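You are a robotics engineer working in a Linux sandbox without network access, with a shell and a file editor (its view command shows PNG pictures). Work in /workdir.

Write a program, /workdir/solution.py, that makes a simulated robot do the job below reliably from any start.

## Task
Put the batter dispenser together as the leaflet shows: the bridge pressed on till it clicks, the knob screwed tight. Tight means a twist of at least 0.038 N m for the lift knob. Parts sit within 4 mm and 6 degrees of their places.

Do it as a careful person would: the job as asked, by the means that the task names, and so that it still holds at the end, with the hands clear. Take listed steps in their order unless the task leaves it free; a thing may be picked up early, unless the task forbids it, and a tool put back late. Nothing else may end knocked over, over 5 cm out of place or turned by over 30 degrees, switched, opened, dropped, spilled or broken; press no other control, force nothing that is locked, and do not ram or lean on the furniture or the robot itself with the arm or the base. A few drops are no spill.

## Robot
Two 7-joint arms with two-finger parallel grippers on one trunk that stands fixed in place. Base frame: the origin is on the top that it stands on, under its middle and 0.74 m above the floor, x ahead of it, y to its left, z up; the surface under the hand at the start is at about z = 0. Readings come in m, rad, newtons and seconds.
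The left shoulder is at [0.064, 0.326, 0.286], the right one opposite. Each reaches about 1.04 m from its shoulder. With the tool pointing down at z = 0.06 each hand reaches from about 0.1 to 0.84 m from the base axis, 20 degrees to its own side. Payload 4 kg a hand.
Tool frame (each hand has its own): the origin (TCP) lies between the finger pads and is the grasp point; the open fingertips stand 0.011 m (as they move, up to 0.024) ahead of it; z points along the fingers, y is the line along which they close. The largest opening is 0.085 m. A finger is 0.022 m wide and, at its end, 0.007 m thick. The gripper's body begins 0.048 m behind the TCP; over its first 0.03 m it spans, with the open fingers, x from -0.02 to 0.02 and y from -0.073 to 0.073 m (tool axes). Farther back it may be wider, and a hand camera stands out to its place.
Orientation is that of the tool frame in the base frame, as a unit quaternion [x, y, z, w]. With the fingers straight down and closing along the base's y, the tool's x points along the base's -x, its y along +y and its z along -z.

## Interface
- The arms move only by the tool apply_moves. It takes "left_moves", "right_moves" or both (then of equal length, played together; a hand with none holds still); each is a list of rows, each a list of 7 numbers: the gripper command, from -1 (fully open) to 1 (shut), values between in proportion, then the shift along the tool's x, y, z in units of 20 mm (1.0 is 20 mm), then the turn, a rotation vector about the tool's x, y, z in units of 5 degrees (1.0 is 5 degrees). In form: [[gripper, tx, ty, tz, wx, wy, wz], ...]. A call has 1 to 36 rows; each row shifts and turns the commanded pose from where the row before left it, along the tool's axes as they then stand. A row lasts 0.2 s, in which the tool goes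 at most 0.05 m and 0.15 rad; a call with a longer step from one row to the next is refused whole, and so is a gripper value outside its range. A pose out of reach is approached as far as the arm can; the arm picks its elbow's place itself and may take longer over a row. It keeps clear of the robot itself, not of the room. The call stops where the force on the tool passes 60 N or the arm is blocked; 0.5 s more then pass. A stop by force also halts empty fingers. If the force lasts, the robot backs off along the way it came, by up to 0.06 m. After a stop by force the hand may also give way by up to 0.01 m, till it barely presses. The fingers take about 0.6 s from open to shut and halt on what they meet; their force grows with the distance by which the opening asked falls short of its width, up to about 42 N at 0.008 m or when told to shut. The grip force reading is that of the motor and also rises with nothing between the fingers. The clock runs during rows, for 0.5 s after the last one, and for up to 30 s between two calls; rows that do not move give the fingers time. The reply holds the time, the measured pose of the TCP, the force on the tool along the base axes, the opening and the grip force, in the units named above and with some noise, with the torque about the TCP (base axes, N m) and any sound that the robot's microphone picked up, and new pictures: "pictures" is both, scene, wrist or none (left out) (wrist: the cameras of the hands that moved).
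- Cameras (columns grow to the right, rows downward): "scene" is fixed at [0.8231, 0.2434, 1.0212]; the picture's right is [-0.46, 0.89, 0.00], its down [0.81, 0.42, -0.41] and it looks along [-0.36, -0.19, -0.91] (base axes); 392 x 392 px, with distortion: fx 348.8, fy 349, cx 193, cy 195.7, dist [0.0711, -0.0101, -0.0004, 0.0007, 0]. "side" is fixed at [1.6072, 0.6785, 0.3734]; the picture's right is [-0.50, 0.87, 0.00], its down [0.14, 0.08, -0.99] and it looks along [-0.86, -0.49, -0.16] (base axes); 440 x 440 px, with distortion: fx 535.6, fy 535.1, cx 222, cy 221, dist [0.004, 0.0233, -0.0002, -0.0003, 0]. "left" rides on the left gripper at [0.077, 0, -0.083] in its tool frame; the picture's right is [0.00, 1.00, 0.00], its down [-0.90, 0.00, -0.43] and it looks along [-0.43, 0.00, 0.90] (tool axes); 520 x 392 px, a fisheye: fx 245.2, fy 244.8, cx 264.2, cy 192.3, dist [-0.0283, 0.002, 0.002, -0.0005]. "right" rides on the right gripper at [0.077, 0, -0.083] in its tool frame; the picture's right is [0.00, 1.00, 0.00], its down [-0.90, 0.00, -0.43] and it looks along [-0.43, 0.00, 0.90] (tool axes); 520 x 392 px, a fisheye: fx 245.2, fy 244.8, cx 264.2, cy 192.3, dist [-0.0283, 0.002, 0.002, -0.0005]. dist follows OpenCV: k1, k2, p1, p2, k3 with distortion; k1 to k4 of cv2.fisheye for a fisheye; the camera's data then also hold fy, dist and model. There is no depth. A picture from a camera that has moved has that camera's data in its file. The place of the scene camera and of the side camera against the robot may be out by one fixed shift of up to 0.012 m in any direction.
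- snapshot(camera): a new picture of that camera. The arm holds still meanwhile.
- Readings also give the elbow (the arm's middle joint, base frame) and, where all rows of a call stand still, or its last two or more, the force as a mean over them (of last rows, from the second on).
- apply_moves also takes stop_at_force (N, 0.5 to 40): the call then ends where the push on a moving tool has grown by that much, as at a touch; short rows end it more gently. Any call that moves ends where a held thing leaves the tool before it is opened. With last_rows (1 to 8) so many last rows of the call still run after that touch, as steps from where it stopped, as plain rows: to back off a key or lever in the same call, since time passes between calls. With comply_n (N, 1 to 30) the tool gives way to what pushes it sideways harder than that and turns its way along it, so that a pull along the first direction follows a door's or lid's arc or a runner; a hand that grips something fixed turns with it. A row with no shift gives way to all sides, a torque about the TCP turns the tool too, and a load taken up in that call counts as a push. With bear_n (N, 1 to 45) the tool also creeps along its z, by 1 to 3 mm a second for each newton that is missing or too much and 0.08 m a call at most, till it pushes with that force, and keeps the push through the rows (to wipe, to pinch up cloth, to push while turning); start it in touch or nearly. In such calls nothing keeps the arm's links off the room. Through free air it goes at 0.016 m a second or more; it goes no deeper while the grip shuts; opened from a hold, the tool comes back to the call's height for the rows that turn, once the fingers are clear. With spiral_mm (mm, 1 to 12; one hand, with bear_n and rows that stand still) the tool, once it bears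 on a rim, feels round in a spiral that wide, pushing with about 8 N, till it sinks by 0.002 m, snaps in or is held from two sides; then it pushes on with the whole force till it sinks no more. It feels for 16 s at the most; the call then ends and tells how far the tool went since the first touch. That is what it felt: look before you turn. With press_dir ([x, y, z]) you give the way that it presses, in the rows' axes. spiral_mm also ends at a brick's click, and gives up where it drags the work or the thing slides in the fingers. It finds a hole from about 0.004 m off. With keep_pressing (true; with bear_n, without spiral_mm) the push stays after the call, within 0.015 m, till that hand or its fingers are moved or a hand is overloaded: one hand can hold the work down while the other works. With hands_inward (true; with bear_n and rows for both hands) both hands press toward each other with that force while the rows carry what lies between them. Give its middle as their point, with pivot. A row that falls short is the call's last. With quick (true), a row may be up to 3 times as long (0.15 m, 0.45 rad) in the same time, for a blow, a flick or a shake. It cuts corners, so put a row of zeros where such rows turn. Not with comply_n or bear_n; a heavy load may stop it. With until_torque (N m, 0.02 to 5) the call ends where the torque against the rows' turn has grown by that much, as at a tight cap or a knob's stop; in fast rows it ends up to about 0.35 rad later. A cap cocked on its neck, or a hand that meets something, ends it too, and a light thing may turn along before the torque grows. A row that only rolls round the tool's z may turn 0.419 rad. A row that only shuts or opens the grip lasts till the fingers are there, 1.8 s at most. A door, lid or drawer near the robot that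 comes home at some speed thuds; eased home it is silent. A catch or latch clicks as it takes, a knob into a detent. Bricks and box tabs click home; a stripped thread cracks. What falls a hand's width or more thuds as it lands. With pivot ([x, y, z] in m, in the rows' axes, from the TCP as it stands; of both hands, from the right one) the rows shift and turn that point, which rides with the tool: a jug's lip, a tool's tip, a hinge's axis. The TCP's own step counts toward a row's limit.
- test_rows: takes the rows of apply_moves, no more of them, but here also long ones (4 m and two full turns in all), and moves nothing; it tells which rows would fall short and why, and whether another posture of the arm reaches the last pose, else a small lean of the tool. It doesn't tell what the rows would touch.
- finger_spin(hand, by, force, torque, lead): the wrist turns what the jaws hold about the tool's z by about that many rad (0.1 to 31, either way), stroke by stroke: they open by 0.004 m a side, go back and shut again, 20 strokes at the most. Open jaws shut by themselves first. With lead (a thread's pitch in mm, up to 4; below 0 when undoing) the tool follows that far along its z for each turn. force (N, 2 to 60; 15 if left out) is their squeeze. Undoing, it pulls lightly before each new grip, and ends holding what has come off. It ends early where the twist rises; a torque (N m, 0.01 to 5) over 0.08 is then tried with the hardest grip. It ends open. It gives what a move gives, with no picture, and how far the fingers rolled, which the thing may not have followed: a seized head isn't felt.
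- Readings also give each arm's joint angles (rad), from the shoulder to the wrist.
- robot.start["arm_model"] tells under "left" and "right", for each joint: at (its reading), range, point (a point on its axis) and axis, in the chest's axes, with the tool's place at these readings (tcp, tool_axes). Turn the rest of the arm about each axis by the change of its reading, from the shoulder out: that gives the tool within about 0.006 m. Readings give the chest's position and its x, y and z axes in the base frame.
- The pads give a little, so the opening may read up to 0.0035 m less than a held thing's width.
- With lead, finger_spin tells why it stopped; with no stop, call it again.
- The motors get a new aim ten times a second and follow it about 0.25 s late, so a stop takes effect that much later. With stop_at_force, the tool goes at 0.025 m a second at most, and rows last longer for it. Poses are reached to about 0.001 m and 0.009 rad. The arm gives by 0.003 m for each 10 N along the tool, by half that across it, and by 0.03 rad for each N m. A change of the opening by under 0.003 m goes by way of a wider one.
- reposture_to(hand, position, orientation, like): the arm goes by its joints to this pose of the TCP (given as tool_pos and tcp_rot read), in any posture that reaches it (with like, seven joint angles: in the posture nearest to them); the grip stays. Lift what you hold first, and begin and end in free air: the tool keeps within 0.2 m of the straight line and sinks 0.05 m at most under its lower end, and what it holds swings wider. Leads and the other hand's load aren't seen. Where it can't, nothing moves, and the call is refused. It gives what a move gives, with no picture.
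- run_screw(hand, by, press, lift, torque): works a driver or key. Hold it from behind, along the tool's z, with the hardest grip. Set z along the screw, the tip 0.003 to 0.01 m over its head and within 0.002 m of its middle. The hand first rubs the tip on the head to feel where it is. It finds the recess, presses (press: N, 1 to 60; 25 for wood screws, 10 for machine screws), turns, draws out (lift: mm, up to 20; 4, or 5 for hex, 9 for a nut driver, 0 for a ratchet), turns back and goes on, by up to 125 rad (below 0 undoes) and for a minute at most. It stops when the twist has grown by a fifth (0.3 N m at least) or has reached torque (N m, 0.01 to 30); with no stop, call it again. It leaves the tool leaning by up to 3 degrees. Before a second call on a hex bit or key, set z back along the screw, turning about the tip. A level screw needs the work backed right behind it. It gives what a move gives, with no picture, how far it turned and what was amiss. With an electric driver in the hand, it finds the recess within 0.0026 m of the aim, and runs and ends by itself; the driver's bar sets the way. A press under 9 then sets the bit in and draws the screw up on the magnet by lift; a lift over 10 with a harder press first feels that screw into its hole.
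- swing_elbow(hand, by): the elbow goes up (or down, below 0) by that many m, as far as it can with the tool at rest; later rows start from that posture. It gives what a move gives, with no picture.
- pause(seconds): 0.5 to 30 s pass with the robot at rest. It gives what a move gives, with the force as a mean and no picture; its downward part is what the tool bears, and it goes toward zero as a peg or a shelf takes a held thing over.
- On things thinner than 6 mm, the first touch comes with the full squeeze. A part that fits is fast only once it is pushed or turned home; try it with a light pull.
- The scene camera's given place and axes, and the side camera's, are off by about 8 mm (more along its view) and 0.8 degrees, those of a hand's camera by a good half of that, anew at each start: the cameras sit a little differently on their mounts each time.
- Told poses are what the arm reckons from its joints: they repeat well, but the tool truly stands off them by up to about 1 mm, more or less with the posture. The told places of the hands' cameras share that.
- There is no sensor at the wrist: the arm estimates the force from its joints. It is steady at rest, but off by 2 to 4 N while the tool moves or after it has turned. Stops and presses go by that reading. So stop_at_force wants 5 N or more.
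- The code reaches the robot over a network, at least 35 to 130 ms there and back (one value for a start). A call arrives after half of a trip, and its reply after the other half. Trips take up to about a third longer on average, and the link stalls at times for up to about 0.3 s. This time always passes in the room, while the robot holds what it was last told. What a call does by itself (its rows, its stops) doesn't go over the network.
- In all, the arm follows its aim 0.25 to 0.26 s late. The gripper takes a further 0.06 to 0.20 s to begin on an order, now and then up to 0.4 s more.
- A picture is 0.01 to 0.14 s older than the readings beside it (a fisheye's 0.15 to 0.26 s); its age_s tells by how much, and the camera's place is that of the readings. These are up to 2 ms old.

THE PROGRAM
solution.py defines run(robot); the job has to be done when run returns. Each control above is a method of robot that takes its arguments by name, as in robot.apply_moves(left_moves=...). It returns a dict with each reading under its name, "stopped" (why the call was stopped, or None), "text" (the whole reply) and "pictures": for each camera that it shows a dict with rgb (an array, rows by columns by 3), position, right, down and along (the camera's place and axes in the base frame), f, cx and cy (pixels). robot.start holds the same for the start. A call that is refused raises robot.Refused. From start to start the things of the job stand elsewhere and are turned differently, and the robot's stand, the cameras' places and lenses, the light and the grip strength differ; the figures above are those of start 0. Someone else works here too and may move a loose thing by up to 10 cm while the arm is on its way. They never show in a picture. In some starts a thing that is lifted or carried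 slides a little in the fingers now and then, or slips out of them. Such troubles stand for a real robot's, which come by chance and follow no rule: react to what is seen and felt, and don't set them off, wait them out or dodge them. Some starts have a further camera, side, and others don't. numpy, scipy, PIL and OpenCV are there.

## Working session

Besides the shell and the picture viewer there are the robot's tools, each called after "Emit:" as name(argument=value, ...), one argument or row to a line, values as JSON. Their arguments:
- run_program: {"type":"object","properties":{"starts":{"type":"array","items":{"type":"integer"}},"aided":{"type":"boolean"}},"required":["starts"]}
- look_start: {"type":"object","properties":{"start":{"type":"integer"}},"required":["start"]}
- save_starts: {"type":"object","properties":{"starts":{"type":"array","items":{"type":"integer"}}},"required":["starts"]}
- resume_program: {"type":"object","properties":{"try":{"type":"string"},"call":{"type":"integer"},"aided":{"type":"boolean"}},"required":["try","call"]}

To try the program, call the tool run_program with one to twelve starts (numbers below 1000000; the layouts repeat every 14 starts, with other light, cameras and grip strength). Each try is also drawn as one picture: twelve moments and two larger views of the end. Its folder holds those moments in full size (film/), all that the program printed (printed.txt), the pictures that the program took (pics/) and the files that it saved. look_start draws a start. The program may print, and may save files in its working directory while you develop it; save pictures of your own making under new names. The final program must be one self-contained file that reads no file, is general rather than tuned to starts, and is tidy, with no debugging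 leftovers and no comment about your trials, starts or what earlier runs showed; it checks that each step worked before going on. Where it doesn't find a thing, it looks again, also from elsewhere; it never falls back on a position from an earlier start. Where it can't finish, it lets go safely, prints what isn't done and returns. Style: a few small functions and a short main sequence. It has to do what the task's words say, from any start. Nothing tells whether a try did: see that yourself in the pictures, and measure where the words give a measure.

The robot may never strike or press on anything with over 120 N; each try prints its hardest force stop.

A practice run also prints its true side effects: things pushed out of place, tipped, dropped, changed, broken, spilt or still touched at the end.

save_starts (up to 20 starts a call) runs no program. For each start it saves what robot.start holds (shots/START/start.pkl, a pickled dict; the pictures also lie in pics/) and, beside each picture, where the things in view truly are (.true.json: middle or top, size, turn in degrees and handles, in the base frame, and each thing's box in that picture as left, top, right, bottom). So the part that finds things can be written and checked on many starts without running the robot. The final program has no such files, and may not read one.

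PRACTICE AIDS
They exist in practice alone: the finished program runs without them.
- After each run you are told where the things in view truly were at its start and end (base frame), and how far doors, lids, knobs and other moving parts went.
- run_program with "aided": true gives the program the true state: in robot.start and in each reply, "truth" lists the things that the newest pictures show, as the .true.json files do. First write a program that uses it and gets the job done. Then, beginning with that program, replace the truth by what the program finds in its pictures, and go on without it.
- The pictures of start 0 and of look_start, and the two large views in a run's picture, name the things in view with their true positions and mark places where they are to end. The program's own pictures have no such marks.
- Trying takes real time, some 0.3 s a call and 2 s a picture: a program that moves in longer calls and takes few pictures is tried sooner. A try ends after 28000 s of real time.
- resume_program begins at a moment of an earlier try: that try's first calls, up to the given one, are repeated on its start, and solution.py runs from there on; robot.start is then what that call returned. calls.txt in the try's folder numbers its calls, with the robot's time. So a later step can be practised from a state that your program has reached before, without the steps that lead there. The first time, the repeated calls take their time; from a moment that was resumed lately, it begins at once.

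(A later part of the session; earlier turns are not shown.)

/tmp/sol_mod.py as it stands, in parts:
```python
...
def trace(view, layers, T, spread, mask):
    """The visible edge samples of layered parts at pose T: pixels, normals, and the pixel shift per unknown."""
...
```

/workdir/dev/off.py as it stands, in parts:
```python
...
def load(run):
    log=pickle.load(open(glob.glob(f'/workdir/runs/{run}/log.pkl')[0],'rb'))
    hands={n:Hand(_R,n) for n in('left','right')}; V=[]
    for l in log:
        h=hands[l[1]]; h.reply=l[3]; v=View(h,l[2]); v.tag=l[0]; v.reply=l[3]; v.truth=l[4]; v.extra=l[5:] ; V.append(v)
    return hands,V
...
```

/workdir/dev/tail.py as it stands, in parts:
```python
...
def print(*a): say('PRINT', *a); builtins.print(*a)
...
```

```bash
cd /workdir; ls runs | tail -8; for r in 029_start33 029_start34 029_start31 029_start40 028_start28; do echo "=== $r"; grep -n "bridge from call" -A 200 runs/$r/dev.txt | cut -c1-260 | grep -v "^.*refine\|locate\|in hand" | head -70; done
```

```text
027_start36
027_start40
028_start28
028_start40
029_start31
029_start33
029_start34
029_start40
=== 029_start33
90:== bridge from call 281
91-
92-plan bridge right cost 1.1 tilt 0
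93-
94-plan bridge right cost 1.1 tilt 0
97-gripped bridge #294 633s r [ 0.4775 -0.263   0.0303] F [0.  1.2 0.6] M 0.140 w 0.0209 23.0 true [0.476, -0.263, 0.014] [0.0, 0.027] -8.0 0
98-low way bridge #296 635s r [ 0.4782 -0.2632  0.0911] F [-0.5 -0.2 -0.3] M 0.020 w 0.0209 22.8 true [0.477, -0.263, 0.074] [0.061, 0.088] -8.0 0 off [ 191.3  -66.9 -203.9]
103-down bridge #310 677s r [0.2147 0.0647 0.2341] F [-0.9 -0.6 -1.1] M -0.020 w 0.0209 22.6 true [0.214, 0.064, 0.22] [0.206, 0.234] 57.0 1 off [-0.1 -0.1 -3.7]
104-   #312 684s apply_moves down bridge heard: snap
105-down bridge #312 684s r [0.2141 0.0628 0.1917] F [-1.   0.7  2.7] M 0.070 w 0.0209 22.6 true [0.213, 0.062, 0.178] [0.164, 0.191] 57.0 0 off [-0.5  0.  -2.1]
106-seat bridge #323 v53 0.84 err(1.5 -0.5 -0.0 -0.7d) tilt 0.2/1
107-== knob from call 323
108-
109-plan knob left cost 1.0 tilt 0
110-
111-plan knob left cost 1.0 tilt 0
114-gripped knob #338 725s l [ 0.3372 -0.2467  0.0592] F [-0.3 -1.4  1.2] M 0.090 w 0.03 23.0 true [0.338, -0.246, 0.04] [0.026, 0.054] -90.0 0
115-low way knob #340 727s l [ 0.3364 -0.2459  0.1192] F [-1.5 -0.6 -0.6] M -0.020 w 0.03 22.7 true [0.337, -0.245, 0.1] [0.086, 0.114] -90.0 0 off [  94.8 -153.2 -179.8]
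119-on tip knob #352 762s l [0.2138 0.0611 0.2643] F [-1.1  0.5  4.6] M 0.010 w 0.03 23.2 true [0.214, 0.061, 0.245] [0.231, 0.259] -92.0 0
120-   #353 778s apply_moves on tip knob the left tool went since the first touch: [0.0012, 0.0009, -0.0006] | heard: pop
121-pressed knob #353 778s l [0.215  0.0616 0.2638] F [-2.2 -0.7 10.7] M -0.160 w 0.03 22.5 true [0.215, 0.062, 0.245] [0.23, 0.259] -93.0 1
122-seat knob #363 v59 0.88 err(-0.4 -1.4 0.9) tilt 0.2/1
123-== screw from call 363
124-
125-plan knob right cost 23.4 tilt 0
127-gripped rod #375 814s l [0.2218 0.0734 0.207 ] F [ 0.6 -2.9  0.9] M -0.540 w 0.006 20.9 true [0.215, 0.061, 0.145] [0.057, 0.233] -91.0 0
130-spun knob #384 892s r [0.2143 0.0605 0.2647] F [ 0.1  0.6 -2.4] M -0.050 w 0.0448 0.1 true [0.214, 0.061, 0.243] [0.229, 0.257] 105.0 0
131-   #385 964s finger_spin spun knob fingers rolled: 15.533 | strokes: 6
132-spun knob #385 964s r [0.2139 0.061  0.2626] F [ 0.3 -0.6 -2.3] M -0.050 w 0.0444 0.2 true [0.214, 0.061, 0.24] [0.226, 0.254] -67.0 0
133-   #386 1012s finger_spin spun knob fingers rolled: 6.528 | strokes: 5 | stopped: the twist at the wrist rose to the torque asked for
134-spun knob #386 1012s r [0.2141 0.0602 0.2626] F [ 0.5  0.3 -1.1] M -0.080 w 0.0444 0.0 true [0.214, 0.061, 0.239] [0.225, 0.253] -89.0 0
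135-   #388 1026s finger_spin spun knob fingers rolled: 0.035 | strokes: 2 | stopped: the twist at the wrist rose to the torque asked for
136-spun knob #388 1026s r [0.2139 0.0603 0.2629] F [ 0.1  0.4 -0.4] M -0.080 w 0.0444 0.0 true [0.214, 0.061, 0.239] [0.225, 0.253] -100.0 0
137-== square_up from call 400
141-skew -1.4358580049441296 {'name': 'guide bridge', 'centre': [0.214, 0.061, 0.177], 'size': [0.111, 0.021, 0.027], 'yaw': 56.0, 'tilt': 1, 'foot_top_z': [0.164, 0.191]} {'name': 'dispenser stand', 'centre': [0.225, 0.053, 0.089], 'size': [0.14, 0.17, 0.178]
142-END #410 1067s cpu 59 real 1119 {'cpu': 59, 'apply_moves ': 142, 'apply_moves  n': 129, 'reposture_to ': 142, 'reposture_to  n': 60, 'pause ': 47, 'pause  n': 64, 'snapshot ': 63, 'snapshot  n': 64, 'apply_moves stop_at_force': 291, 'apply_moves stop_at_fo
=== 029_start34
86:== bridge from call 269
87-
88-plan bridge left cost 1.7 tilt 0
89-
90-plan bridge left cost 1.7 tilt 0
93-gripped bridge #283 610s l [ 0.2532 -0.1265  0.0418] F [-0.9 -0.8  0. ] M 0.150 w 0.0221 38.1 true [0.254, -0.127, 0.014] [0.0, 0.027] -150.0 0
94-low way bridge #285 612s l [ 0.2537 -0.127   0.1021] F [ 1.3  0.3 -3.9] M 0.050 w 0.0221 38.9 true [0.254, -0.128, 0.074] [0.06, 0.087] -150.0 0 off [  24.9  -41.3 -204.4]
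95-   #286 620s apply_moves low way bridge heard: thud | stopped in row 6 (left hand): the held thing left the tool; the commanded pose is now the measured one
96-PRINT Trying again: the bridge slipped out.
97-   truth {'name': 'guide bridge', 'centre': [0.251, -0.127, 0.014], 'size': [0.111, 0.021, 0.027], 'yaw': -148.0, 'tilt': 0, 'foot_top_z': [0.0, 0.027]}
98-   truth {'name': 'guide bridge', 'centre': [0.251, -0.127, 0.014], 'size': [0.111, 0.021, 0.027], 'yaw': -148.0, 'tilt': 0, 'foot_top_z': [0.0, 0.027]}
99-last bridge #302 v51 0.00 err(2.4 -0.1 215.3 -1.7d) tilt 0.4/0
100-far bridge #302 v51 0.96 err(-0.4 0.6 -0.0 -0.0d) tilt 0.0/0
101-near bridge #302 v51 0.97 err(-0.4 0.6 -0.7 0.0d) tilt 0.5/0
102-
103-plan bridge left cost 2.2 tilt 0
104-
105-plan bridge left cost 4.8 tilt 0
108-gripped bridge #314 667s l [ 0.2504 -0.1271  0.0301] F [-2.4 -0.4 -1.3] M -0.200 w 0.0207 39.0 true [0.251, -0.127, 0.014] [0.0, 0.027] -148.0 0
109-low way bridge #316 669s l [ 0.2503 -0.1272  0.0905] F [-2.7  0.2 -2. ] M 0.010 w 0.0207 38.8 true [0.251, -0.127, 0.074] [0.06, 0.087] -148.0 0 off [ -24.   -46.7 -204.5]
114-down bridge #330 697s l [0.2485 0.0053 0.2311] F [ 1.3 -2.  -1.1] M 0.010 w 0.0207 39.2 true [0.249, 0.006, 0.218] [0.205, 0.232] -102.0 0 off [ 0.1 -0.6 -3.2]
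115-   #332 703s apply_moves down bridge stopped in row 25 (left hand): the force on the tool changed by as much as was asked; the commanded pose now lies on the row's line, as far along as the tool got
116-down bridge #332 703s l [0.2473 0.0056 0.1986] F [-0.4  0.3  2. ] M 0.220 w 0.0207 38.9 true [0.247, 0.006, 0.186] [0.172, 0.2] -102.0 1 off [ 0.1 -0.1  8.3]
117-   #333 712s apply_moves down bridge the left tool went since the first touch: [0.0005, 0.0012, -0.0071] | heard: snap | stopped in row 8 (left hand): it sank and bears again, or is held from two sides; the commanded pose is now the measured one
118-pressed bridge #333 712s l [0.2477 0.0066 0.1909] F [-3.   0.7  3.1] M 0.090 w 0.0207 38.7 true [0.248, 0.007, 0.178] [0.163, 0.193] -103.0 1
119-seat bridge #344 v57 0.86 err(-0.6 0.7 0.4 0.3d) tilt 0.5/1
120-== knob from call 344
121-
122-plan knob left cost 0.1 tilt 0
123-
124-plan knob left cost 0.1 tilt 0
127-gripped knob #358 756s l [ 0.2708 -0.3054  0.0592] F [0.3 0.6 0.9] M -0.020 w 0.0289 39.3 true [0.271, -0.305, 0.04] [0.026, 0.055] -103.0 0
128-low way knob #360 758s l [ 0.2706 -0.3052  0.1195] F [1.1 0.8 1.3] M -0.080 w 0.0289 39.1 true [0.271, -0.305, 0.101] [0.087, 0.115] -103.0 0 off [  50.3 -175.5 -179.5]
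132-on tip knob #372 789s l [0.2487 0.005  0.2633] F [-2.2  1.4  4.4] M -0.100 w 0.0289 38.8 true [0.249, 0.005, 0.245] [0.23, 0.259] -86.0 1
133-   #373 806s apply_moves on tip knob the left tool went since the first touch: [0.0008, 0.0002, -0.0003] | heard: pop
134-pressed knob #373 806s l [0.2496 0.0052 0.263 ] F [-2.8  0.2  8.7] M -0.120 w 0.0289 39.3 true [0.25, 0.005, 0.244] [0.23, 0.259] -88.0 1
135-seat knob #383 v63 0.91 err(-0.4 0.1 0.5) tilt 0.7/1
136-== screw from call 383
137-
138-plan knob left cost 23.2 tilt 0
140-gripped rod #397 846s r [ 0.252  -0.0027  0.2071] F [ 1.7 -2.4 -1. ] M 0.060 w 0.0054 37.2 true [0.247, 0.007, 0.145] [0.057, 0.233] -106.0 1
143-spun knob #404 921s l [0.2469 0.007  0.2647] F [-0.8  2.4 -1.2] M 0.600 w 0.0428 0.0 true [0.247, 0.006, 0.243] [0.228, 0.257] 120.0 0
144-   #405 980s finger_spin spun knob fingers rolled: 13.614 | strokes: 5
145-spun knob #405 980s l [0.2484 0.0063 0.2634] F [-1.5  2.7 -2.4] M 0.710 w 0.0428 0.1 true [0.248, 0.006, 0.24] [0.226, 0.255] 60.0 1
146-   #406 1032s finger_spin spun knob fingers rolled: 8.308 | strokes: 5 | stopped: the twist at the wrist rose to the torque asked for
147-spun knob #406 1032s l [0.2477 0.006  0.2625] F [-0.7  2.  -0.6] M 0.330 w 0.0435 0.1 true [0.248, 0.006, 0.239] [0.225, 0.253] -70.0 1
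148-   #408 1046s finger_spin spun knob fingers rolled: 0.035 | strokes: 2 | stopped: the twist at the wrist rose to the torque asked for
149-spun knob #408 1046s l [0.2478 0.0064 0.2627] F [-0.3  2.1 -0.2] M 0.500 w 0.0435 0.0 true [0.248, 0.007, 0.239] [0.224, 0.253] -85.0 1
150-== square_up from call 420
154-skew -8.413550034024038 {'name': 'guide bridge', 'centre': [0.247, 0.007, 0.177], 'size': [0.111, 0.021, 0.027], 'yaw': -110.0, 'tilt': 1, 'foot_top_z': [0.164, 0.191]} {'name': 'dispenser stand', 'centre': [0.231, 0.011, 0.089], 'size': [0.14, 0.17, 0.178
159-skew -0.6160860612433681 {'name': 'guide bridge', 'centre': [0.246, 0.007, 0.177], 'size': [0.111, 0.021, 0.027], 'yaw': -102.0, 'tilt': 1, 'foot_top_z': [0.164, 0.191]} {'name': 'dispenser stand', 'centre': [0.231, 0.011, 0.089], 'size': [0.14, 0.17, 0.17
160-END #447 1125s cpu 56 real 1255 {'cpu': 56, 'reposture_to ': 161, 'reposture_to  n': 61, 'pause ': 53, 'pause  n': 70, 'snapshot ': 66, 'snapshot  n': 70, 'apply_moves ': 172, 'apply_moves  n': 145, 'apply_moves stop_at_force': 324, 'apply_moves stop_at_fo
=== 029_start31
82:== bridge from call 266
83-
84-plan bridge right cost 0.5 tilt 0
85-
86-plan bridge right cost 0.5 tilt 0
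89-gripped bridge #280 599s r [0.3745 0.013  0.0415] F [0.9 0.3 0.5] M -0.010 w 0.0 21.5 true [0.385, 0.076, 0.014] [0.0, 0.027] -117.0 0
90-PRINT Trying again: the fingers missed the bridge.
91-   truth {'name': 'guide bridge', 'centre': [0.385, 0.076, 0.014], 'size': [0.111, 0.021, 0.027], 'yaw': -117.0, 'tilt': 0, 'foot_top_z': [0.0, 0.027]}
92-   truth {'name': 'guide bridge', 'centre': [0.385, 0.076, 0.014], 'size': [0.111, 0.021, 0.027], 'yaw': -117.0, 'tilt': 0, 'foot_top_z': [0.0, 0.027]}
93-last bridge #297 v51 0.00 err(-10.2 -63.0 0.0 2.0d) tilt 0.6/0
94-far bridge #297 v51 0.89 err(0.6 -0.3 -0.0 -0.2d) tilt 0.0/0
95-near bridge #297 v51 0.91 err(0.4 -0.3 -0.0 -0.2d) tilt 0.9/0
96-
97-plan bridge right cost 2.6 tilt 15
98-
99-plan bridge right cost 4.9 tilt 0
102-gripped bridge #311 647s r [0.3851 0.0746 0.0302] F [-3.   1.2 -0.2] M 0.060 w 0.0208 27.0 true [0.386, 0.076, 0.014] [0.0, 0.027] -116.0 0
103-low way bridge #313 649s r [0.385  0.0744 0.0901] F [-2.2  0.  -1.7] M -0.040 w 0.0208 26.9 true [0.385, 0.075, 0.073] [0.06, 0.087] -116.0 0 off [ -41.7   72.5 -204.9]
108-down bridge #327 681s r [ 0.5317 -0.0911  0.2358] F [-0.5 -3.2  0.4] M -0.030 w 0.0208 26.8 true [0.532, -0.092, 0.219] [0.205, 0.233] 101.0 0 off [ 0.  -1.  -2.3]
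109-   #329 688s apply_moves down bridge heard: snap
110-down bridge #329 688s r [ 0.5325 -0.0885  0.194 ] F [-2.6  2.3  5. ] M 0.080 w 0.0208 26.8 true [0.533, -0.089, 0.177] [0.164, 0.191] 101.0 1 off [ 0.5  0.4 -0.1]
111-seat bridge #340 v57 0.86 err(0.4 -1.0 -0.3 -0.6d) tilt 0.2/1
112-== knob from call 340
113-
114-plan knob right cost 2.1 tilt 15
115-
116-plan knob right cost 2.1 tilt 15
119-gripped knob #354 734s r [ 0.2466 -0.1164  0.0623] F [-1.   2.1  3.4] M 0.160 w 0.03 26.5 true [0.242, -0.115, 0.04] [0.026, 0.054] -166.0 0
120-low way knob #356 736s r [ 0.2563 -0.1198  0.1206] F [0.1 2.1 0.3] M 0.090 w 0.03 26.2 true [0.252, -0.118, 0.098] [0.084, 0.112] -166.0 0 off [-168.9  -30.3 -180.4]
124-on tip knob #369 770s r [ 0.5358 -0.0926  0.2671] F [-0.9  0.9  5.6] M 0.060 w 0.03 26.5 true [0.532, -0.09, 0.245] [0.231, 0.259] 175.0 0
125-   #370 786s apply_moves on tip knob the right tool went since the first touch: [0.0008, -0.0012, -0.0006] | heard: pop
126-pressed knob #370 786s r [ 0.5367 -0.0937  0.2666] F [ 2.8 -0.1  7. ] M -0.070 w 0.03 26.6 true [0.533, -0.091, 0.245] [0.23, 0.259] 174.0 1
127-seat knob #380 v63 0.81 err(0.5 -0.6 0.7) tilt 0.3/1
128-== screw from call 380
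129-
130-plan knob right cost 20.6 tilt 0
132-gripped rod #392 827s l [ 0.5208 -0.0909  0.2064] F [-0.5  1.5 -0.2] M -0.400 w 0.0056 25.1 true [0.534, -0.09, 0.145] [0.057, 0.233] 176.0 1
135-spun knob #401 904s r [ 0.5329 -0.0901  0.264 ] F [-0.4 -3.6  2.9] M -0.140 w 0.0444 0.1 true [0.532, -0.091, 0.243] [0.228, 0.257] 13.0 0
136-   #402 976s finger_spin spun knob fingers rolled: 15.708 | strokes: 6
137-spun knob #402 976s r [ 0.5311 -0.0908  0.2633] F [-2.2 -4.6  2. ] M -0.100 w 0.0444 0.0 true [0.532, -0.091, 0.24] [0.226, 0.254] -167.0 1
138-   #403 1025s finger_spin spun knob fingers rolled: 6.301 | strokes: 5 | stopped: the twist at the wrist rose to the torque asked for
139-spun knob #403 1025s r [ 0.5301 -0.0907  0.263 ] F [-0.5 -0.6 -0.3] M 0.110 w 0.0444 0.0 true [0.532, -0.091, 0.239] [0.225, 0.253] 180.0 1
140-   #405 1039s finger_spin spun knob fingers rolled: 0.035 | strokes: 2 | stopped: the twist at the wrist rose to the torque asked for
141-spun knob #405 1039s r [ 0.5301 -0.0908  0.2634] F [1.8 1.  2.5] M 0.020 w 0.0444 0.1 true [0.532, -0.091, 0.239] [0.224, 0.253] 170.0 1
142-== square_up from call 415
146-skew -0.9849556604827279 {'name': 'guide bridge', 'centre': [0.533, -0.091, 0.177], 'size': [0.111, 0.021, 0.027], 'yaw': 99.0, 'tilt': 1, 'foot_top_z': [0.164, 0.191]} {'name': 'dispenser stand', 'centre': [0.548, -0.087, 0.089], 'size': [0.14, 0.17, 0.17
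147-END #424 1073s cpu 61 real 1239 {'cpu': 61, 'apply_moves ': 163, 'apply_moves  n': 143, 'reposture_to ': 147, 'reposture_to  n': 51, 'pause ': 51, 'pause  n': 68, 'snapshot ': 64, 'snapshot  n': 68, 'apply_moves stop_at_force': 292, 'apply_moves stop_at_fo
=== 029_start40
79:== bridge from call 266
80-
81-plan bridge right cost 1.2 tilt 0
82-
83-plan bridge right cost 1.2 tilt 0
86-gripped bridge #281 653s r [0.4436 0.0508 0.0299] F [ 1.3  0.3 -2. ] M -0.020 w 0.0208 27.6 true [0.445, 0.051, 0.014] [0.0, 0.027] -155.0 0
87-low way bridge #283 655s r [0.4431 0.0506 0.0895] F [-0.1  0.1 -1.8] M 0.060 w 0.0208 28.1 true [0.444, 0.051, 0.073] [0.06, 0.087] -155.0 0 off [  89.4  -70.9 -205.5]
92-down bridge #297 690s r [0.2047 0.2255 0.2349] F [-0.1  0.6 -2. ] M -0.020 w 0.0208 28.1 true [0.206, 0.226, 0.219] [0.205, 0.232] -92.0 0 off [-0.5  0.2 -1.9]
93-   #299 698s apply_moves down bridge heard: snap | stopped in row 30 (right hand): the force on the tool changed by as much as was asked; the commanded pose now lies on the row's line, as far along as the tool got
94-down bridge #299 698s r [0.2055 0.2256 0.1939] F [ 0.  -2.3  1.6] M 0.100 w 0.0208 27.6 true [0.206, 0.226, 0.178] [0.164, 0.192] -92.0 0 off [-0.3  0.8  1.1]
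95-seat bridge #312 v51 0.85 err(-0.5 -0.3 0.3 0.4d) tilt 0.4/1
96-== knob from call 312
97-
98-plan knob right cost 1.1 tilt 0
99-
100-plan knob right cost 1.1 tilt 0
103-gripped knob #327 748s r [ 0.2393 -0.0165  0.0601] F [ 0.6 -2.4 -1.5] M -0.090 w 0.0288 28.0 true [0.24, -0.016, 0.04] [0.026, 0.054] 153.0 1
104-low way knob #329 751s r [ 0.2396 -0.0169  0.1207] F [-0.2  0.  -1.6] M -0.170 w 0.0288 27.9 true [0.24, -0.017, 0.101] [0.087, 0.115] 153.0 0 off [  -0.3  -92.  -178.3]
109-on tip knob #341 777s r [0.2048 0.2264 0.2651] F [-0.8 -0.8  1. ] M -0.010 w 0.0288 27.5 true [0.206, 0.227, 0.245] [0.231, 0.259] 163.0 0
110-   #342 794s apply_moves on tip knob the right tool went since the first touch: [0.002, -0.0016, -0.0009] | heard: pop
111-pressed knob #342 794s r [0.2072 0.2244 0.2641] F [-1.1  0.5  5.2] M -0.010 w 0.0288 27.8 true [0.208, 0.225, 0.245] [0.231, 0.259] 164.0 0
112-seat knob #354 v57 0.82 err(-1.3 -0.3 0.7) tilt 0.3/1
113-== screw from call 354
114-
115-plan knob left cost 137.8 tilt 0
117-gripped rod #367 842s r [0.2104 0.2168 0.207 ] F [ 0.7  0.6 -2.3] M 0.130 w 0.0056 26.0 true [0.208, 0.226, 0.145] [0.057, 0.233] 178.0 0
120-spun knob #376 928s l [0.2075 0.2273 0.2631] F [-9.  -7.6  8.6] M -0.310 w 0.0437 0.0 true [0.207, 0.226, 0.242] [0.228, 0.257] -65.0 0
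121-   #377 930s finger_spin spun knob fingers rolled: 0.0 | strokes: 0 | stopped: the wrist has no room to roll
122-spun knob #377 930s l [0.2075 0.2272 0.2632] F [-9.3 -5.9  9. ] M -0.320 w 0.0288 28.3 true [0.207, 0.226, 0.242] [0.228, 0.257] -65.0 0
123-   #378 932s finger_spin spun knob fingers rolled: 0.0 | strokes: 0 | stopped: the wrist has no room to roll
124-spun knob #378 932s l [0.2075 0.2272 0.2632] F [-9.4 -5.9  8.9] M -0.300 w 0.0288 27.5 true [0.207, 0.226, 0.242] [0.228, 0.257] -65.0 0
125-   #379 934s finger_spin spun knob fingers rolled: 0.0 | strokes: 0 | stopped: the wrist has no room to roll
126-spun knob #379 934s l [0.2075 0.2272 0.2632] F [-10.   -6.    8.7] M -0.300 w 0.0288 28.4 true [0.207, 0.226, 0.242] [0.228, 0.256] -65.0 0
127-   #380 936s finger_spin spun knob fingers rolled: 0.0 | strokes: 0 | stopped: the wrist has no room to roll
128-spun knob #380 936s l [0.2075 0.2272 0.2632] F [-9.7 -5.6  8.7] M -0.310 w 0.0288 27.6 true [0.207, 0.226, 0.242] [0.228, 0.257] -65.0 0
129-   #381 938s finger_spin spun knob fingers rolled: 0.0 | strokes: 0 | stopped: the wrist has no room to roll
130-spun knob #381 938s l [0.2075 0.2272 0.2632] F [-9.3 -5.3  8.9] M -0.320 w 0.0288 27.7 true [0.207, 0.226, 0.242] [0.228, 0.256] -65.0 0
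131-   #384 942s apply_moves spun knob left hand out of reach, approached as far as the arm can: row 3 (row 3: joint 6, 7 at its end (1 is at the shoulder); short by 0.004 m and 0.0 rad)
132-PRINT Not done: the knob did not get tight. Not mounted: nothing.
133-END #395 971s cpu 52 real 946 {'cpu': 52, 'reposture_to ': 196, 'reposture_to  n': 67, 'pause ': 48, 'pause  n': 60, 'snapshot ': 57, 'snapshot  n': 60, 'apply_moves ': 146, 'apply_moves  n': 123, 'apply_moves stop_at_force': 277, 'apply_moves stop_at_forc
=== 028_start28
131:== bridge from call 374
132-
133-plan bridge right cost 1.0 tilt 0
134-
135-plan bridge right cost 1.0 tilt 0
137-
138-plan bridge right cost 0.0 tilt 0
141-gripped bridge #398 818s r [0.2804 0.1268 0.0305] F [-1.5  0.1 -1.9] M -0.170 w 0.0209 19.4 true [0.28, 0.127, 0.014] [0.0, 0.027] -179.0 0
146-down bridge #413 854s r [0.4599 0.0804 0.2348] F [-2.1  1.3  2.9] M 0.050 w 0.0209 19.4 true [0.46, 0.08, 0.218] [0.204, 0.232] -97.0 0 off [ 0.1  0.7 -3.6]
147-   #415 860s apply_moves down bridge stopped in row 24 (right hand): the force on the tool changed by as much as was asked; the commanded pose now lies on the row's line, as far along as the tool got
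148-down bridge #415 860s r [0.4608 0.08   0.2016] F [-0.1  3.1  2.8] M -0.050 w 0.0209 19.9 true [0.461, 0.079, 0.185] [0.169, 0.201] -97.0 2 off [0.2 0.3 7.2]
149-   #416 864s apply_moves down bridge the right tool went since the first touch: [-0.0012, -0.002, -0.0044] | heard: snap | stopped in row 8 (right hand): it sank and bears again, or is held from two sides; the commanded pose is now the measured one
150-pressed bridge #416 864s r [0.4596 0.0783 0.1939] F [2.4 2.4 2.6] M -0.130 w 0.0209 20.3 true [0.46, 0.078, 0.177] [0.164, 0.191] -98.0 1
151-seat bridge #427 v69 0.85 err(0.2 -0.9 -0.3 0.2d) tilt 0.4/1
152-== knob from call 427
153-
154-plan knob left cost 1.0 tilt 0
155-
156-plan knob left cost 1.0 tilt 0
159-gripped knob #443 914s l [ 0.14   -0.093   0.0598] F [-0.7  2.7  0.9] M -0.210 w 0.03 20.4 true [0.139, -0.093, 0.04] [0.026, 0.054] -176.0 1
163-on tip knob #457 933s l [0.4584 0.0783 0.2645] F [-0.7  0.4  3.5] M 0.040 w 0.03 19.3 true [0.459, 0.078, 0.245] [0.231, 0.259] -98.0 0
164-   #458 950s apply_moves on tip knob the left tool went since the first touch: [-0.0008, -0.001, -0.0008]
165-pressed knob #458 950s l [0.4578 0.0774 0.2639] F [ 4.9 -0.3  5.2] M -0.050 w 0.03 19.6 true [0.458, 0.077, 0.245] [0.23, 0.259] -100.0 1
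166-seat knob #468 v75 0.91 err(-0.5 -1.1 0.6) tilt 0.3/1
167-== screw from call 468
168-
169-plan knob right cost 24.2 tilt 0
171-gripped rod #477 986s l [0.4479 0.0702 0.2071] F [ 3.   2.3 -0.8] M 0.040 w 0.0057 17.7 true [0.461, 0.078, 0.145] [0.057, 0.233] -96.0 1
174-spun knob #484 1066s r [0.4604 0.078  0.2643] F [ 0.2  1.7 -0.8] M -0.120 w 0.0441 0.1 true [0.46, 0.077, 0.243] [0.229, 0.257] 135.0 0
175-   #485 1137s finger_spin spun knob fingers rolled: 15.708 | strokes: 6
176-spun knob #485 1137s r [0.46   0.078  0.2627] F [-0.3  0.4 -1.5] M 0.040 w 0.0441 0.0 true [0.46, 0.077, 0.24] [0.226, 0.254] -45.0 1
177-   #486 1192s finger_spin spun knob fingers rolled: 6.964 | strokes: 5 | stopped: the twist at the wrist rose to the torque asked for
178-spun knob #486 1192s r [0.4591 0.077  0.2619] F [ 1.5 -2.   0. ] M -0.010 w 0.0441 0.1 true [0.46, 0.077, 0.239] [0.225, 0.253] -96.0 1
179-   #488 1208s finger_spin spun knob fingers rolled: 0.506 | strokes: 2
180-spun knob #488 1208s r [0.4591 0.0773 0.2621] F [ 0.6 -1.6 -1.6] M -0.070 w 0.0441 0.0 true [0.46, 0.077, 0.239] [0.224, 0.253] -135.0 1
181-   #490 1223s finger_spin spun knob fingers rolled: 0.506 | strokes: 2
182-spun knob #490 1223s r [0.459  0.0775 0.2622] F [ 0.8 -1.4 -0.4] M -0.130 w 0.0441 0.0 true [0.459, 0.077, 0.239] [0.224, 0.253] -170.0 1
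183-   #492 1237s finger_spin spun knob fingers rolled: 0.035 | strokes: 2 | stopped: the twist at the wrist rose to the torque asked for
184-spun knob #492 1237s r [0.4585 0.0776 0.2626] F [-0.2 -0.5  0.4] M -0.040 w 0.0441 0.1 true [0.46, 0.077, 0.239] [0.224, 0.253] -179.0 1
185-== square_up from call 503
189-skew 0.5288993145548125 {'name': 'guide bridge', 'centre': [0.461, 0.078, 0.177], 'size': [0.111, 0.021, 0.027], 'yaw': -96.0, 'tilt': 1, 'foot_top_z': [0.164, 0.191]} {'name': 'dispenser stand', 'centre': [0.475, 0.078, 0.089], 'size': [0.14, 0.17, 0.178]
190-END #512 1276s cpu 50
```

```bash
cd /workdir; ls runs/029_start33; cat runs/029_start33/printed.txt | head -40; echo; grep -n "heard" runs/0*/dev.txt | grep -v thud | cut -c1-230 | awk -F'heard:' '{print $1 "heard:" substr($2,1,30)}' | grep -i "pop" | cut -c1-220
```

```text
calls.txt
dev.txt
film
film.png
log.pkl
notes.pkl
pics
printed.txt
solution.py
states.pkl
trace.pkl

runs/018_start15/dev.txt:136:   #373 853s reposture_to pulled knob heard: pop
runs/023_start15/dev.txt:32:   #21 1067s apply_moves pulled knob heard: pop
runs/029_start31/dev.txt:125:   #370 786s apply_moves on tip knob the right tool went since the first touch: [0.0008, -0.0012, -0.0006] | heard: pop
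runs/029_start33/dev.txt:120:   #353 778s apply_moves on tip knob the left tool went since the first touch: [0.0012, 0.0009, -0.0006] | heard: pop
runs/029_start34/dev.txt:133:   #373 806s apply_moves on tip knob the left tool went since the first touch: [0.0008, 0.0002, -0.0003] | heard: pop
runs/029_start40/dev.txt:110:   #342 794s apply_moves on tip knob the right tool went since the first touch: [0.002, -0.0016, -0.0009] | heard: pop
```

```bash
cd /workdir; grep -h -o "heard: [a-z ,]*" runs/0*/dev.txt | sort | uniq -c; sed -n 150,162p runs/029_start34/dev.txt | cut -c1-250; python - <<'E'
import pickle
t=pickle.load(open('/workdir/runs/029_start34/trace.pkl','rb'))
for n,k,kw,r in t:
    if 'heard' in r.get('text',''): print(n,k,r['t'],[l for l in r['text'].split('\n') if 'heard' in l], [a for a in r if a not in ('truth',) and not a.startswith(('left','right','chest'))], r.get('heard'))
E
```

```text
      6 heard: pop
      5 heard: snap
     10 heard: snap 
      7 heard: thud
     12 heard: thud 
== square_up from call 420
refine bridge #429 v67 0.78 err(0.2 0.5 -0.2 -0.2d) tilt 0.5/1
locate stand #429 v67 0.82 err(0.0 0.6 0.0 0.0d) tilt 0.0/0
refine bridge #429 v67 0.77 err(0.3 0.5 0.0 -0.4d) tilt 0.5/1
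skew -8.413550034024038 {'name': 'guide bridge', 'centre': [0.247, 0.007, 0.177], 'size': [0.111, 0.021, 0.027], 'yaw': -110.0, 'tilt': 1, 'foot_top_z': [0.164, 0.191]} {'name': 'dispenser stand', 'centre': [0.231, 0.011, 0.089], 'size': [0.14, 0.17,
   #435 1103s apply_moves refine bridge heard: snap
refine bridge #446 v69 0.80 err(-0.1 0.6 -0.0 -0.7d) tilt 0.5/1
locate stand #446 v69 0.79 err(-0.2 0.3 0.0 0.0d) tilt 0.0/0
refine bridge #446 v69 0.80 err(-0.1 0.6 -0.1 -0.6d) tilt 0.5/1
skew -0.6160860612433681 {'name': 'guide bridge', 'centre': [0.246, 0.007, 0.177], 'size': [0.111, 0.021, 0.027], 'yaw': -102.0, 'tilt': 1, 'foot_top_z': [0.164, 0.191]} {'name': 'dispenser stand', 'centre': [0.231, 0.011, 0.089], 'size': [0.14, 0.17
END #447 1125s cpu 56 real 1255 {'cpu': 56, 'reposture_to ': 161, 'reposture_to  n': 61, 'pause ': 53, 'pause  n': 70, 'snapshot ': 66, 'snapshot  n': 70, 'apply_moves ': 172, 'apply_moves  n': 145, 'apply_moves stop_at_force': 324, 'apply_moves stop
286 apply_moves 619.6 ['heard: thud'] ['stopped', 'text', 't', 'heard', 'stopped in row 6 (left hand)'] thud
333 apply_moves 711.7 ['heard: snap'] ['stopped', 'text', 't', 'the left tool went since the first touch', 'heard', 'stopped in row 8 (left hand)'] snap
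373 apply_moves 805.6 ['heard: pop'] ['stopped', 'text', 't', 'the left tool went since the first touch', 'heard'] pop
435 apply_moves 1103.2 ['heard: snap'] ['stopped', 'text', 't', 'heard'] snap
```

```bash
cd /workdir; python - <<'E'
import pickle, numpy as np
np.set_printoptions(precision=2, suppress=True, linewidth=200)
for run in ('029_start40','029_start34','029_start33','029_start31','028_start28'):
    t=pickle.load(open(f'/workdir/runs/{run}/trace.pkl','rb'))
    print(run)
    for i,(n,k,kw,r) in enumerate(t):
        if k=='finger_spin':
            h=kw['hand']
            if t[i-1][1]!='finger_spin':
                p=t[i-1][3]; print('  before',h,np.array(p[h+'_joint angles']),np.array(p[h+'_elbow']),np.array(p[h+'_tool_pos']), 'other', np.array(p[('left' if h=='right' else 'right')+'_elbow']))
            print('  ',n,kw['by'],np.array(r[h+'_joint angles']),np.array(r[h+'_elbow']),r.get('fingers rolled'),r.get('strokes'), r['t'])
t=pickle.load(open(f'/workdir/runs/029_start34/trace.pkl','rb'))
for n,k,kw,r in t:
    if 428<=n<=438: print(n,k,{a:(np.round(b,2).tolist()[:2] if 'moves' in a else b) for a,b in kw.items() if a not in('like','orientation')}, r.get('left_tool_pos'), r.get('left_force'),r.get('right_tool_pos'), r.get('right_force'), r.get('heard'))
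print([r for n,k,kw,r in t if k=='snapshot'][0].keys())
E
```

```text
029_start40
  before left [ 0.47 -0.26 -0.1   2.21 -0.03  1.2   0.5 ] [-0.03  0.38  0.69] [0.21 0.23 0.27] other [ 0.35 -0.12  0.51]
   376 20 [ 2.55 -0.92  0.73  2.25  0.57  1.66  3.05] [0.34 0.51 0.55] 16.581 6 927.5
   377 20 [ 2.55 -0.92  0.73  2.25  0.57  1.66  3.05] [0.34 0.51 0.55] 0.0 0 929.9
   378 20 [ 2.55 -0.92  0.73  2.25  0.57  1.66  3.05] [0.34 0.51 0.55] 0.0 0 932.0
   379 20 [ 2.55 -0.92  0.73  2.25  0.57  1.66  3.05] [0.34 0.51 0.55] 0.0 0 934.1
   380 20 [ 2.55 -0.92  0.73  2.25  0.57  1.66  3.05] [0.34 0.51 0.55] 0.0 0 936.2
   381 20 [ 2.55 -0.92  0.73  2.25  0.57  1.66  3.05] [0.34 0.51 0.55] 0.0 0 938.3
029_start34
  before left [ 1.    0.2  -0.05  1.77  0.01  1.17  0.25] [0.11 0.26 0.7 ] [0.25 0.01 0.27] other [ 0.41 -0.31  0.52]
   404 20 [ 0.31  0.36 -0.98  1.74  0.3   1.23  2.57] [0.2  0.29 0.68] 15.184 6 920.6
   405 20 [ 0.15  0.82 -1.69  1.74  0.81  1.55  3.06] [0.36 0.3  0.58] 13.614 5 980.5
   406 20 [ 0.23  0.41 -1.13  1.75  0.4   1.23  1.6 ] [0.22 0.3  0.68] 8.308 5 1032.4
  before left [ 0.23  0.41 -1.13  1.75  0.4   1.23  1.6 ] [0.22 0.3  0.68] [0.25 0.01 0.26] other [ 0.41 -0.31  0.52]
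   408 0.5 [ 0.19  0.44 -1.2   1.76  0.44  1.24  1.82] [0.23 0.31 0.67] 0.035 2 1046.2
029_start33
  before right [ 1.16  0.31 -0.04  1.62  0.01  1.21 -0.15] [ 0.12 -0.21  0.69] [0.22 0.06 0.27] other [0.41 0.38 0.52]
   384 20 [ 1.27  0.3   0.12  1.63 -0.04  1.21 -2.89] [ 0.1  -0.21  0.69] 15.359 6 892.1
   385 20 [ 1.23  0.3   0.04  1.65 -0.01  1.19 -2.77] [ 0.11 -0.21  0.69] 15.533 6 963.5
   386 20 [ 0.84  0.35 -0.49  1.63  0.18  1.2  -0.16] [ 0.16 -0.23  0.68] 6.528 5 1012.0
  before right [ 0.84  0.35 -0.49  1.63  0.18  1.2  -0.16] [ 0.16 -0.23  0.68] [0.21 0.06 0.26] other [0.41 0.38 0.52]
   388 0.5 [ 0.86  0.34 -0.46  1.63  0.17  1.2  -0.3 ] [ 0.15 -0.23  0.68] 0.035 2 1026.0
029_start31
  before right [ 0.44  0.56 -0.04  1.23  0.02  1.35 -0.22] [ 0.26 -0.24  0.64] [ 0.53 -0.09  0.27] other [ 0.16 -0.01  0.51]
   401 20 [ 0.78  0.58  0.57  1.27 -0.31  1.36 -2.78] [ 0.23 -0.17  0.64] 15.359 6 903.7
   402 20 [ 0.79  0.57  0.56  1.29 -0.29  1.34 -2.8 ] [ 0.23 -0.17  0.64] 15.708 6 975.5
   403 20 [ 0.4   0.54 -0.12  1.28  0.07  1.3  -0.15] [ 0.26 -0.25  0.65] 6.301 5 1024.8
  before right [ 0.4   0.54 -0.12  1.28  0.07  1.3  -0.15] [ 0.26 -0.25  0.65] [ 0.53 -0.09  0.26] other [ 0.16 -0.01  0.51]
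   405 0.5 [ 0.42  0.54 -0.09  1.28  0.05  1.3  -0.28] [ 0.26 -0.25  0.65] 0.035 2 1038.8
028_start28
  before right [ 0.79  0.66 -0.01  1.04  0.    1.44 -0.8 ] [ 0.25 -0.15  0.62] [0.46 0.08 0.27] other [ 0.15 -0.01  0.51]
   484 20 [ 0.96  0.67  0.35  1.06 -0.21  1.44 -2.76] [ 0.22 -0.12  0.61] 14.661 6 1065.6
   485 20 [ 1.01  0.67  0.43  1.07 -0.25  1.44 -2.73] [ 0.21 -0.11  0.61] 15.708 6 1137.2
   486 20 [ 0.55  0.72 -0.56  1.05  0.37  1.46  0.17] [ 0.3  -0.19  0.6 ] 6.964 5 1192.2
  before right [ 0.55  0.72 -0.56  1.05  0.37  1.46  0.17] [ 0.3  -0.19  0.6 ] [0.46 0.08 0.26] other [ 0.15 -0.01  0.51]
   488 0.5 [ 0.66  0.68 -0.3   1.05  0.2   1.44 -0.38] [ 0.27 -0.17  0.61] 0.506 2 1208.0
  before right [ 0.66  0.68 -0.3   1.05  0.2   1.44 -0.38] [ 0.27 -0.17  0.61] [0.46 0.08 0.26] other [ 0.15 -0.02  0.51]
   490 0.5 [ 0.75  0.67 -0.1   1.06  0.07  1.42 -0.9 ] [ 0.25 -0.16  0.62] 0.506 2 1223.3
  before right [ 0.75  0.67 -0.1   1.06  0.07  1.42 -0.9 ] [ 0.25 -0.16  0.62] [0.46 0.08 0.26] other [ 0.15 -0.02  0.51]
   492 0.5 [ 0.76  0.66 -0.07  1.06  0.05  1.42 -1.03] [ 0.25 -0.16  0.62] 0.035 2 1237.2
428 pause {'seconds': 0.5} [0.2822, 0.0634, 0.3211] [-1.4, -1.0, -0.4] [0.4401, -0.3, 0.8798] [-3.3, 2.0, 1.8] None
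429 snapshot {'camera': 'left'} None None None None None
430 apply_moves {'left_moves': [[0.18, 0.0, 0.0, 0.0, 0.0, 0.0, 0.0]]} [0.2817, 0.0632, 0.3208] [-1.0, -0.3, -0.4] [0.4401, -0.3, 0.8798] [-2.8, 1.9, 2.2] None
431 reposture_to {'hand': 'left', 'position': [0.2618998096096474, 0.046287492967364965, 0.32]} [0.2613, 0.0463, 0.3205] [0.8, -1.0, -0.6] [0.4401, -0.3, 0.8798] [-3.8, 0.7, 2.4] None
432 apply_moves {'left_moves': [[0.18, -0.36, -0.02, 1.19, 0.01, 0.01, 0.01], [0.18, -0.36, -0.02, 1.19, 0.01, 0.01, 0.01]], 'stop_at_force': 12} [0.2627, 0.046, 0.2203] [-1.6, 1.7, 0.8] [0.4401, -0.3, 0.8798] [-3.8, 2.2, 2.5] None
433 apply_moves {'left_moves': [[0.18, -0.07, 0.01, 0.23, -0.01, -0.01, 0.01], [0.18, -0.07, 0.01, 0.23, -0.01, -0.01, 0.01]], 'stop_at_force': 6} [0.2617, 0.0454, 0.2013] [1.4, -0.7, 1.4] [0.4401, -0.3, 0.8798] [-3.9, 2.5, 2.7] None
434 apply_moves {'left_moves': [[0.62, 0.0, 0.0, 0.0, 0.0, 0.0, 0.0]]} [0.2615, 0.046, 0.2015] [1.6, -0.3, 0.6] [0.4401, -0.3, 0.8798] [-3.9, 3.1, 2.3] None
435 apply_moves {'left_moves': [[0.62, 0.0, 0.04, 0.0, 0.07, 0.0, -0.23], [0.62, 0.0, 0.04, 0.0, 0.07, -0.0, -0.23]], 'stop_at_force': 10} [0.2551, 0.0479, 0.2012] [1.1, -1.4, -0.4] [0.4401, -0.3, 0.8798] [-3.4, 2.9, 2.6] snap
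436 apply_moves {'left_moves': [[0.11, 0.0, 0.0, 0.0, 0.0, 0.0, 0.0]]} [0.2551, 0.0479, 0.2012] [0.8, -1.3, -0.6] [0.4401, -0.3, 0.8798] [-3.6, 2.9, 2.5] None
437 apply_moves {'left_moves': [[0.11, 0.12, 0.0, -0.41, 0.0, 0.0, 0.0], [0.11, 0.12, 0.0, -0.41, 0.0, 0.0, 0.0]]} [0.2551, 0.0476, 0.2619] [0.6, -0.8, -1.6] [0.4401, -0.3, 0.8798] [-3.6, 3.5, 2.2] None
438 apply_moves {'left_moves': [[0.11, 0.42, 0.01, -1.39, -0.0, -0.0, -0.0], [0.11, 0.42, 0.01, -1.39, 0.0, -0.0, -0.0]]} [0.2557, 0.0479, 0.3188] [-0.3, 0.7, -0.9] [0.4401, -0.3, 0.8798] [-3.8, 3.5, 2.7] None
dict_keys(['stopped', 'text', 'taken', 'truth'])
```

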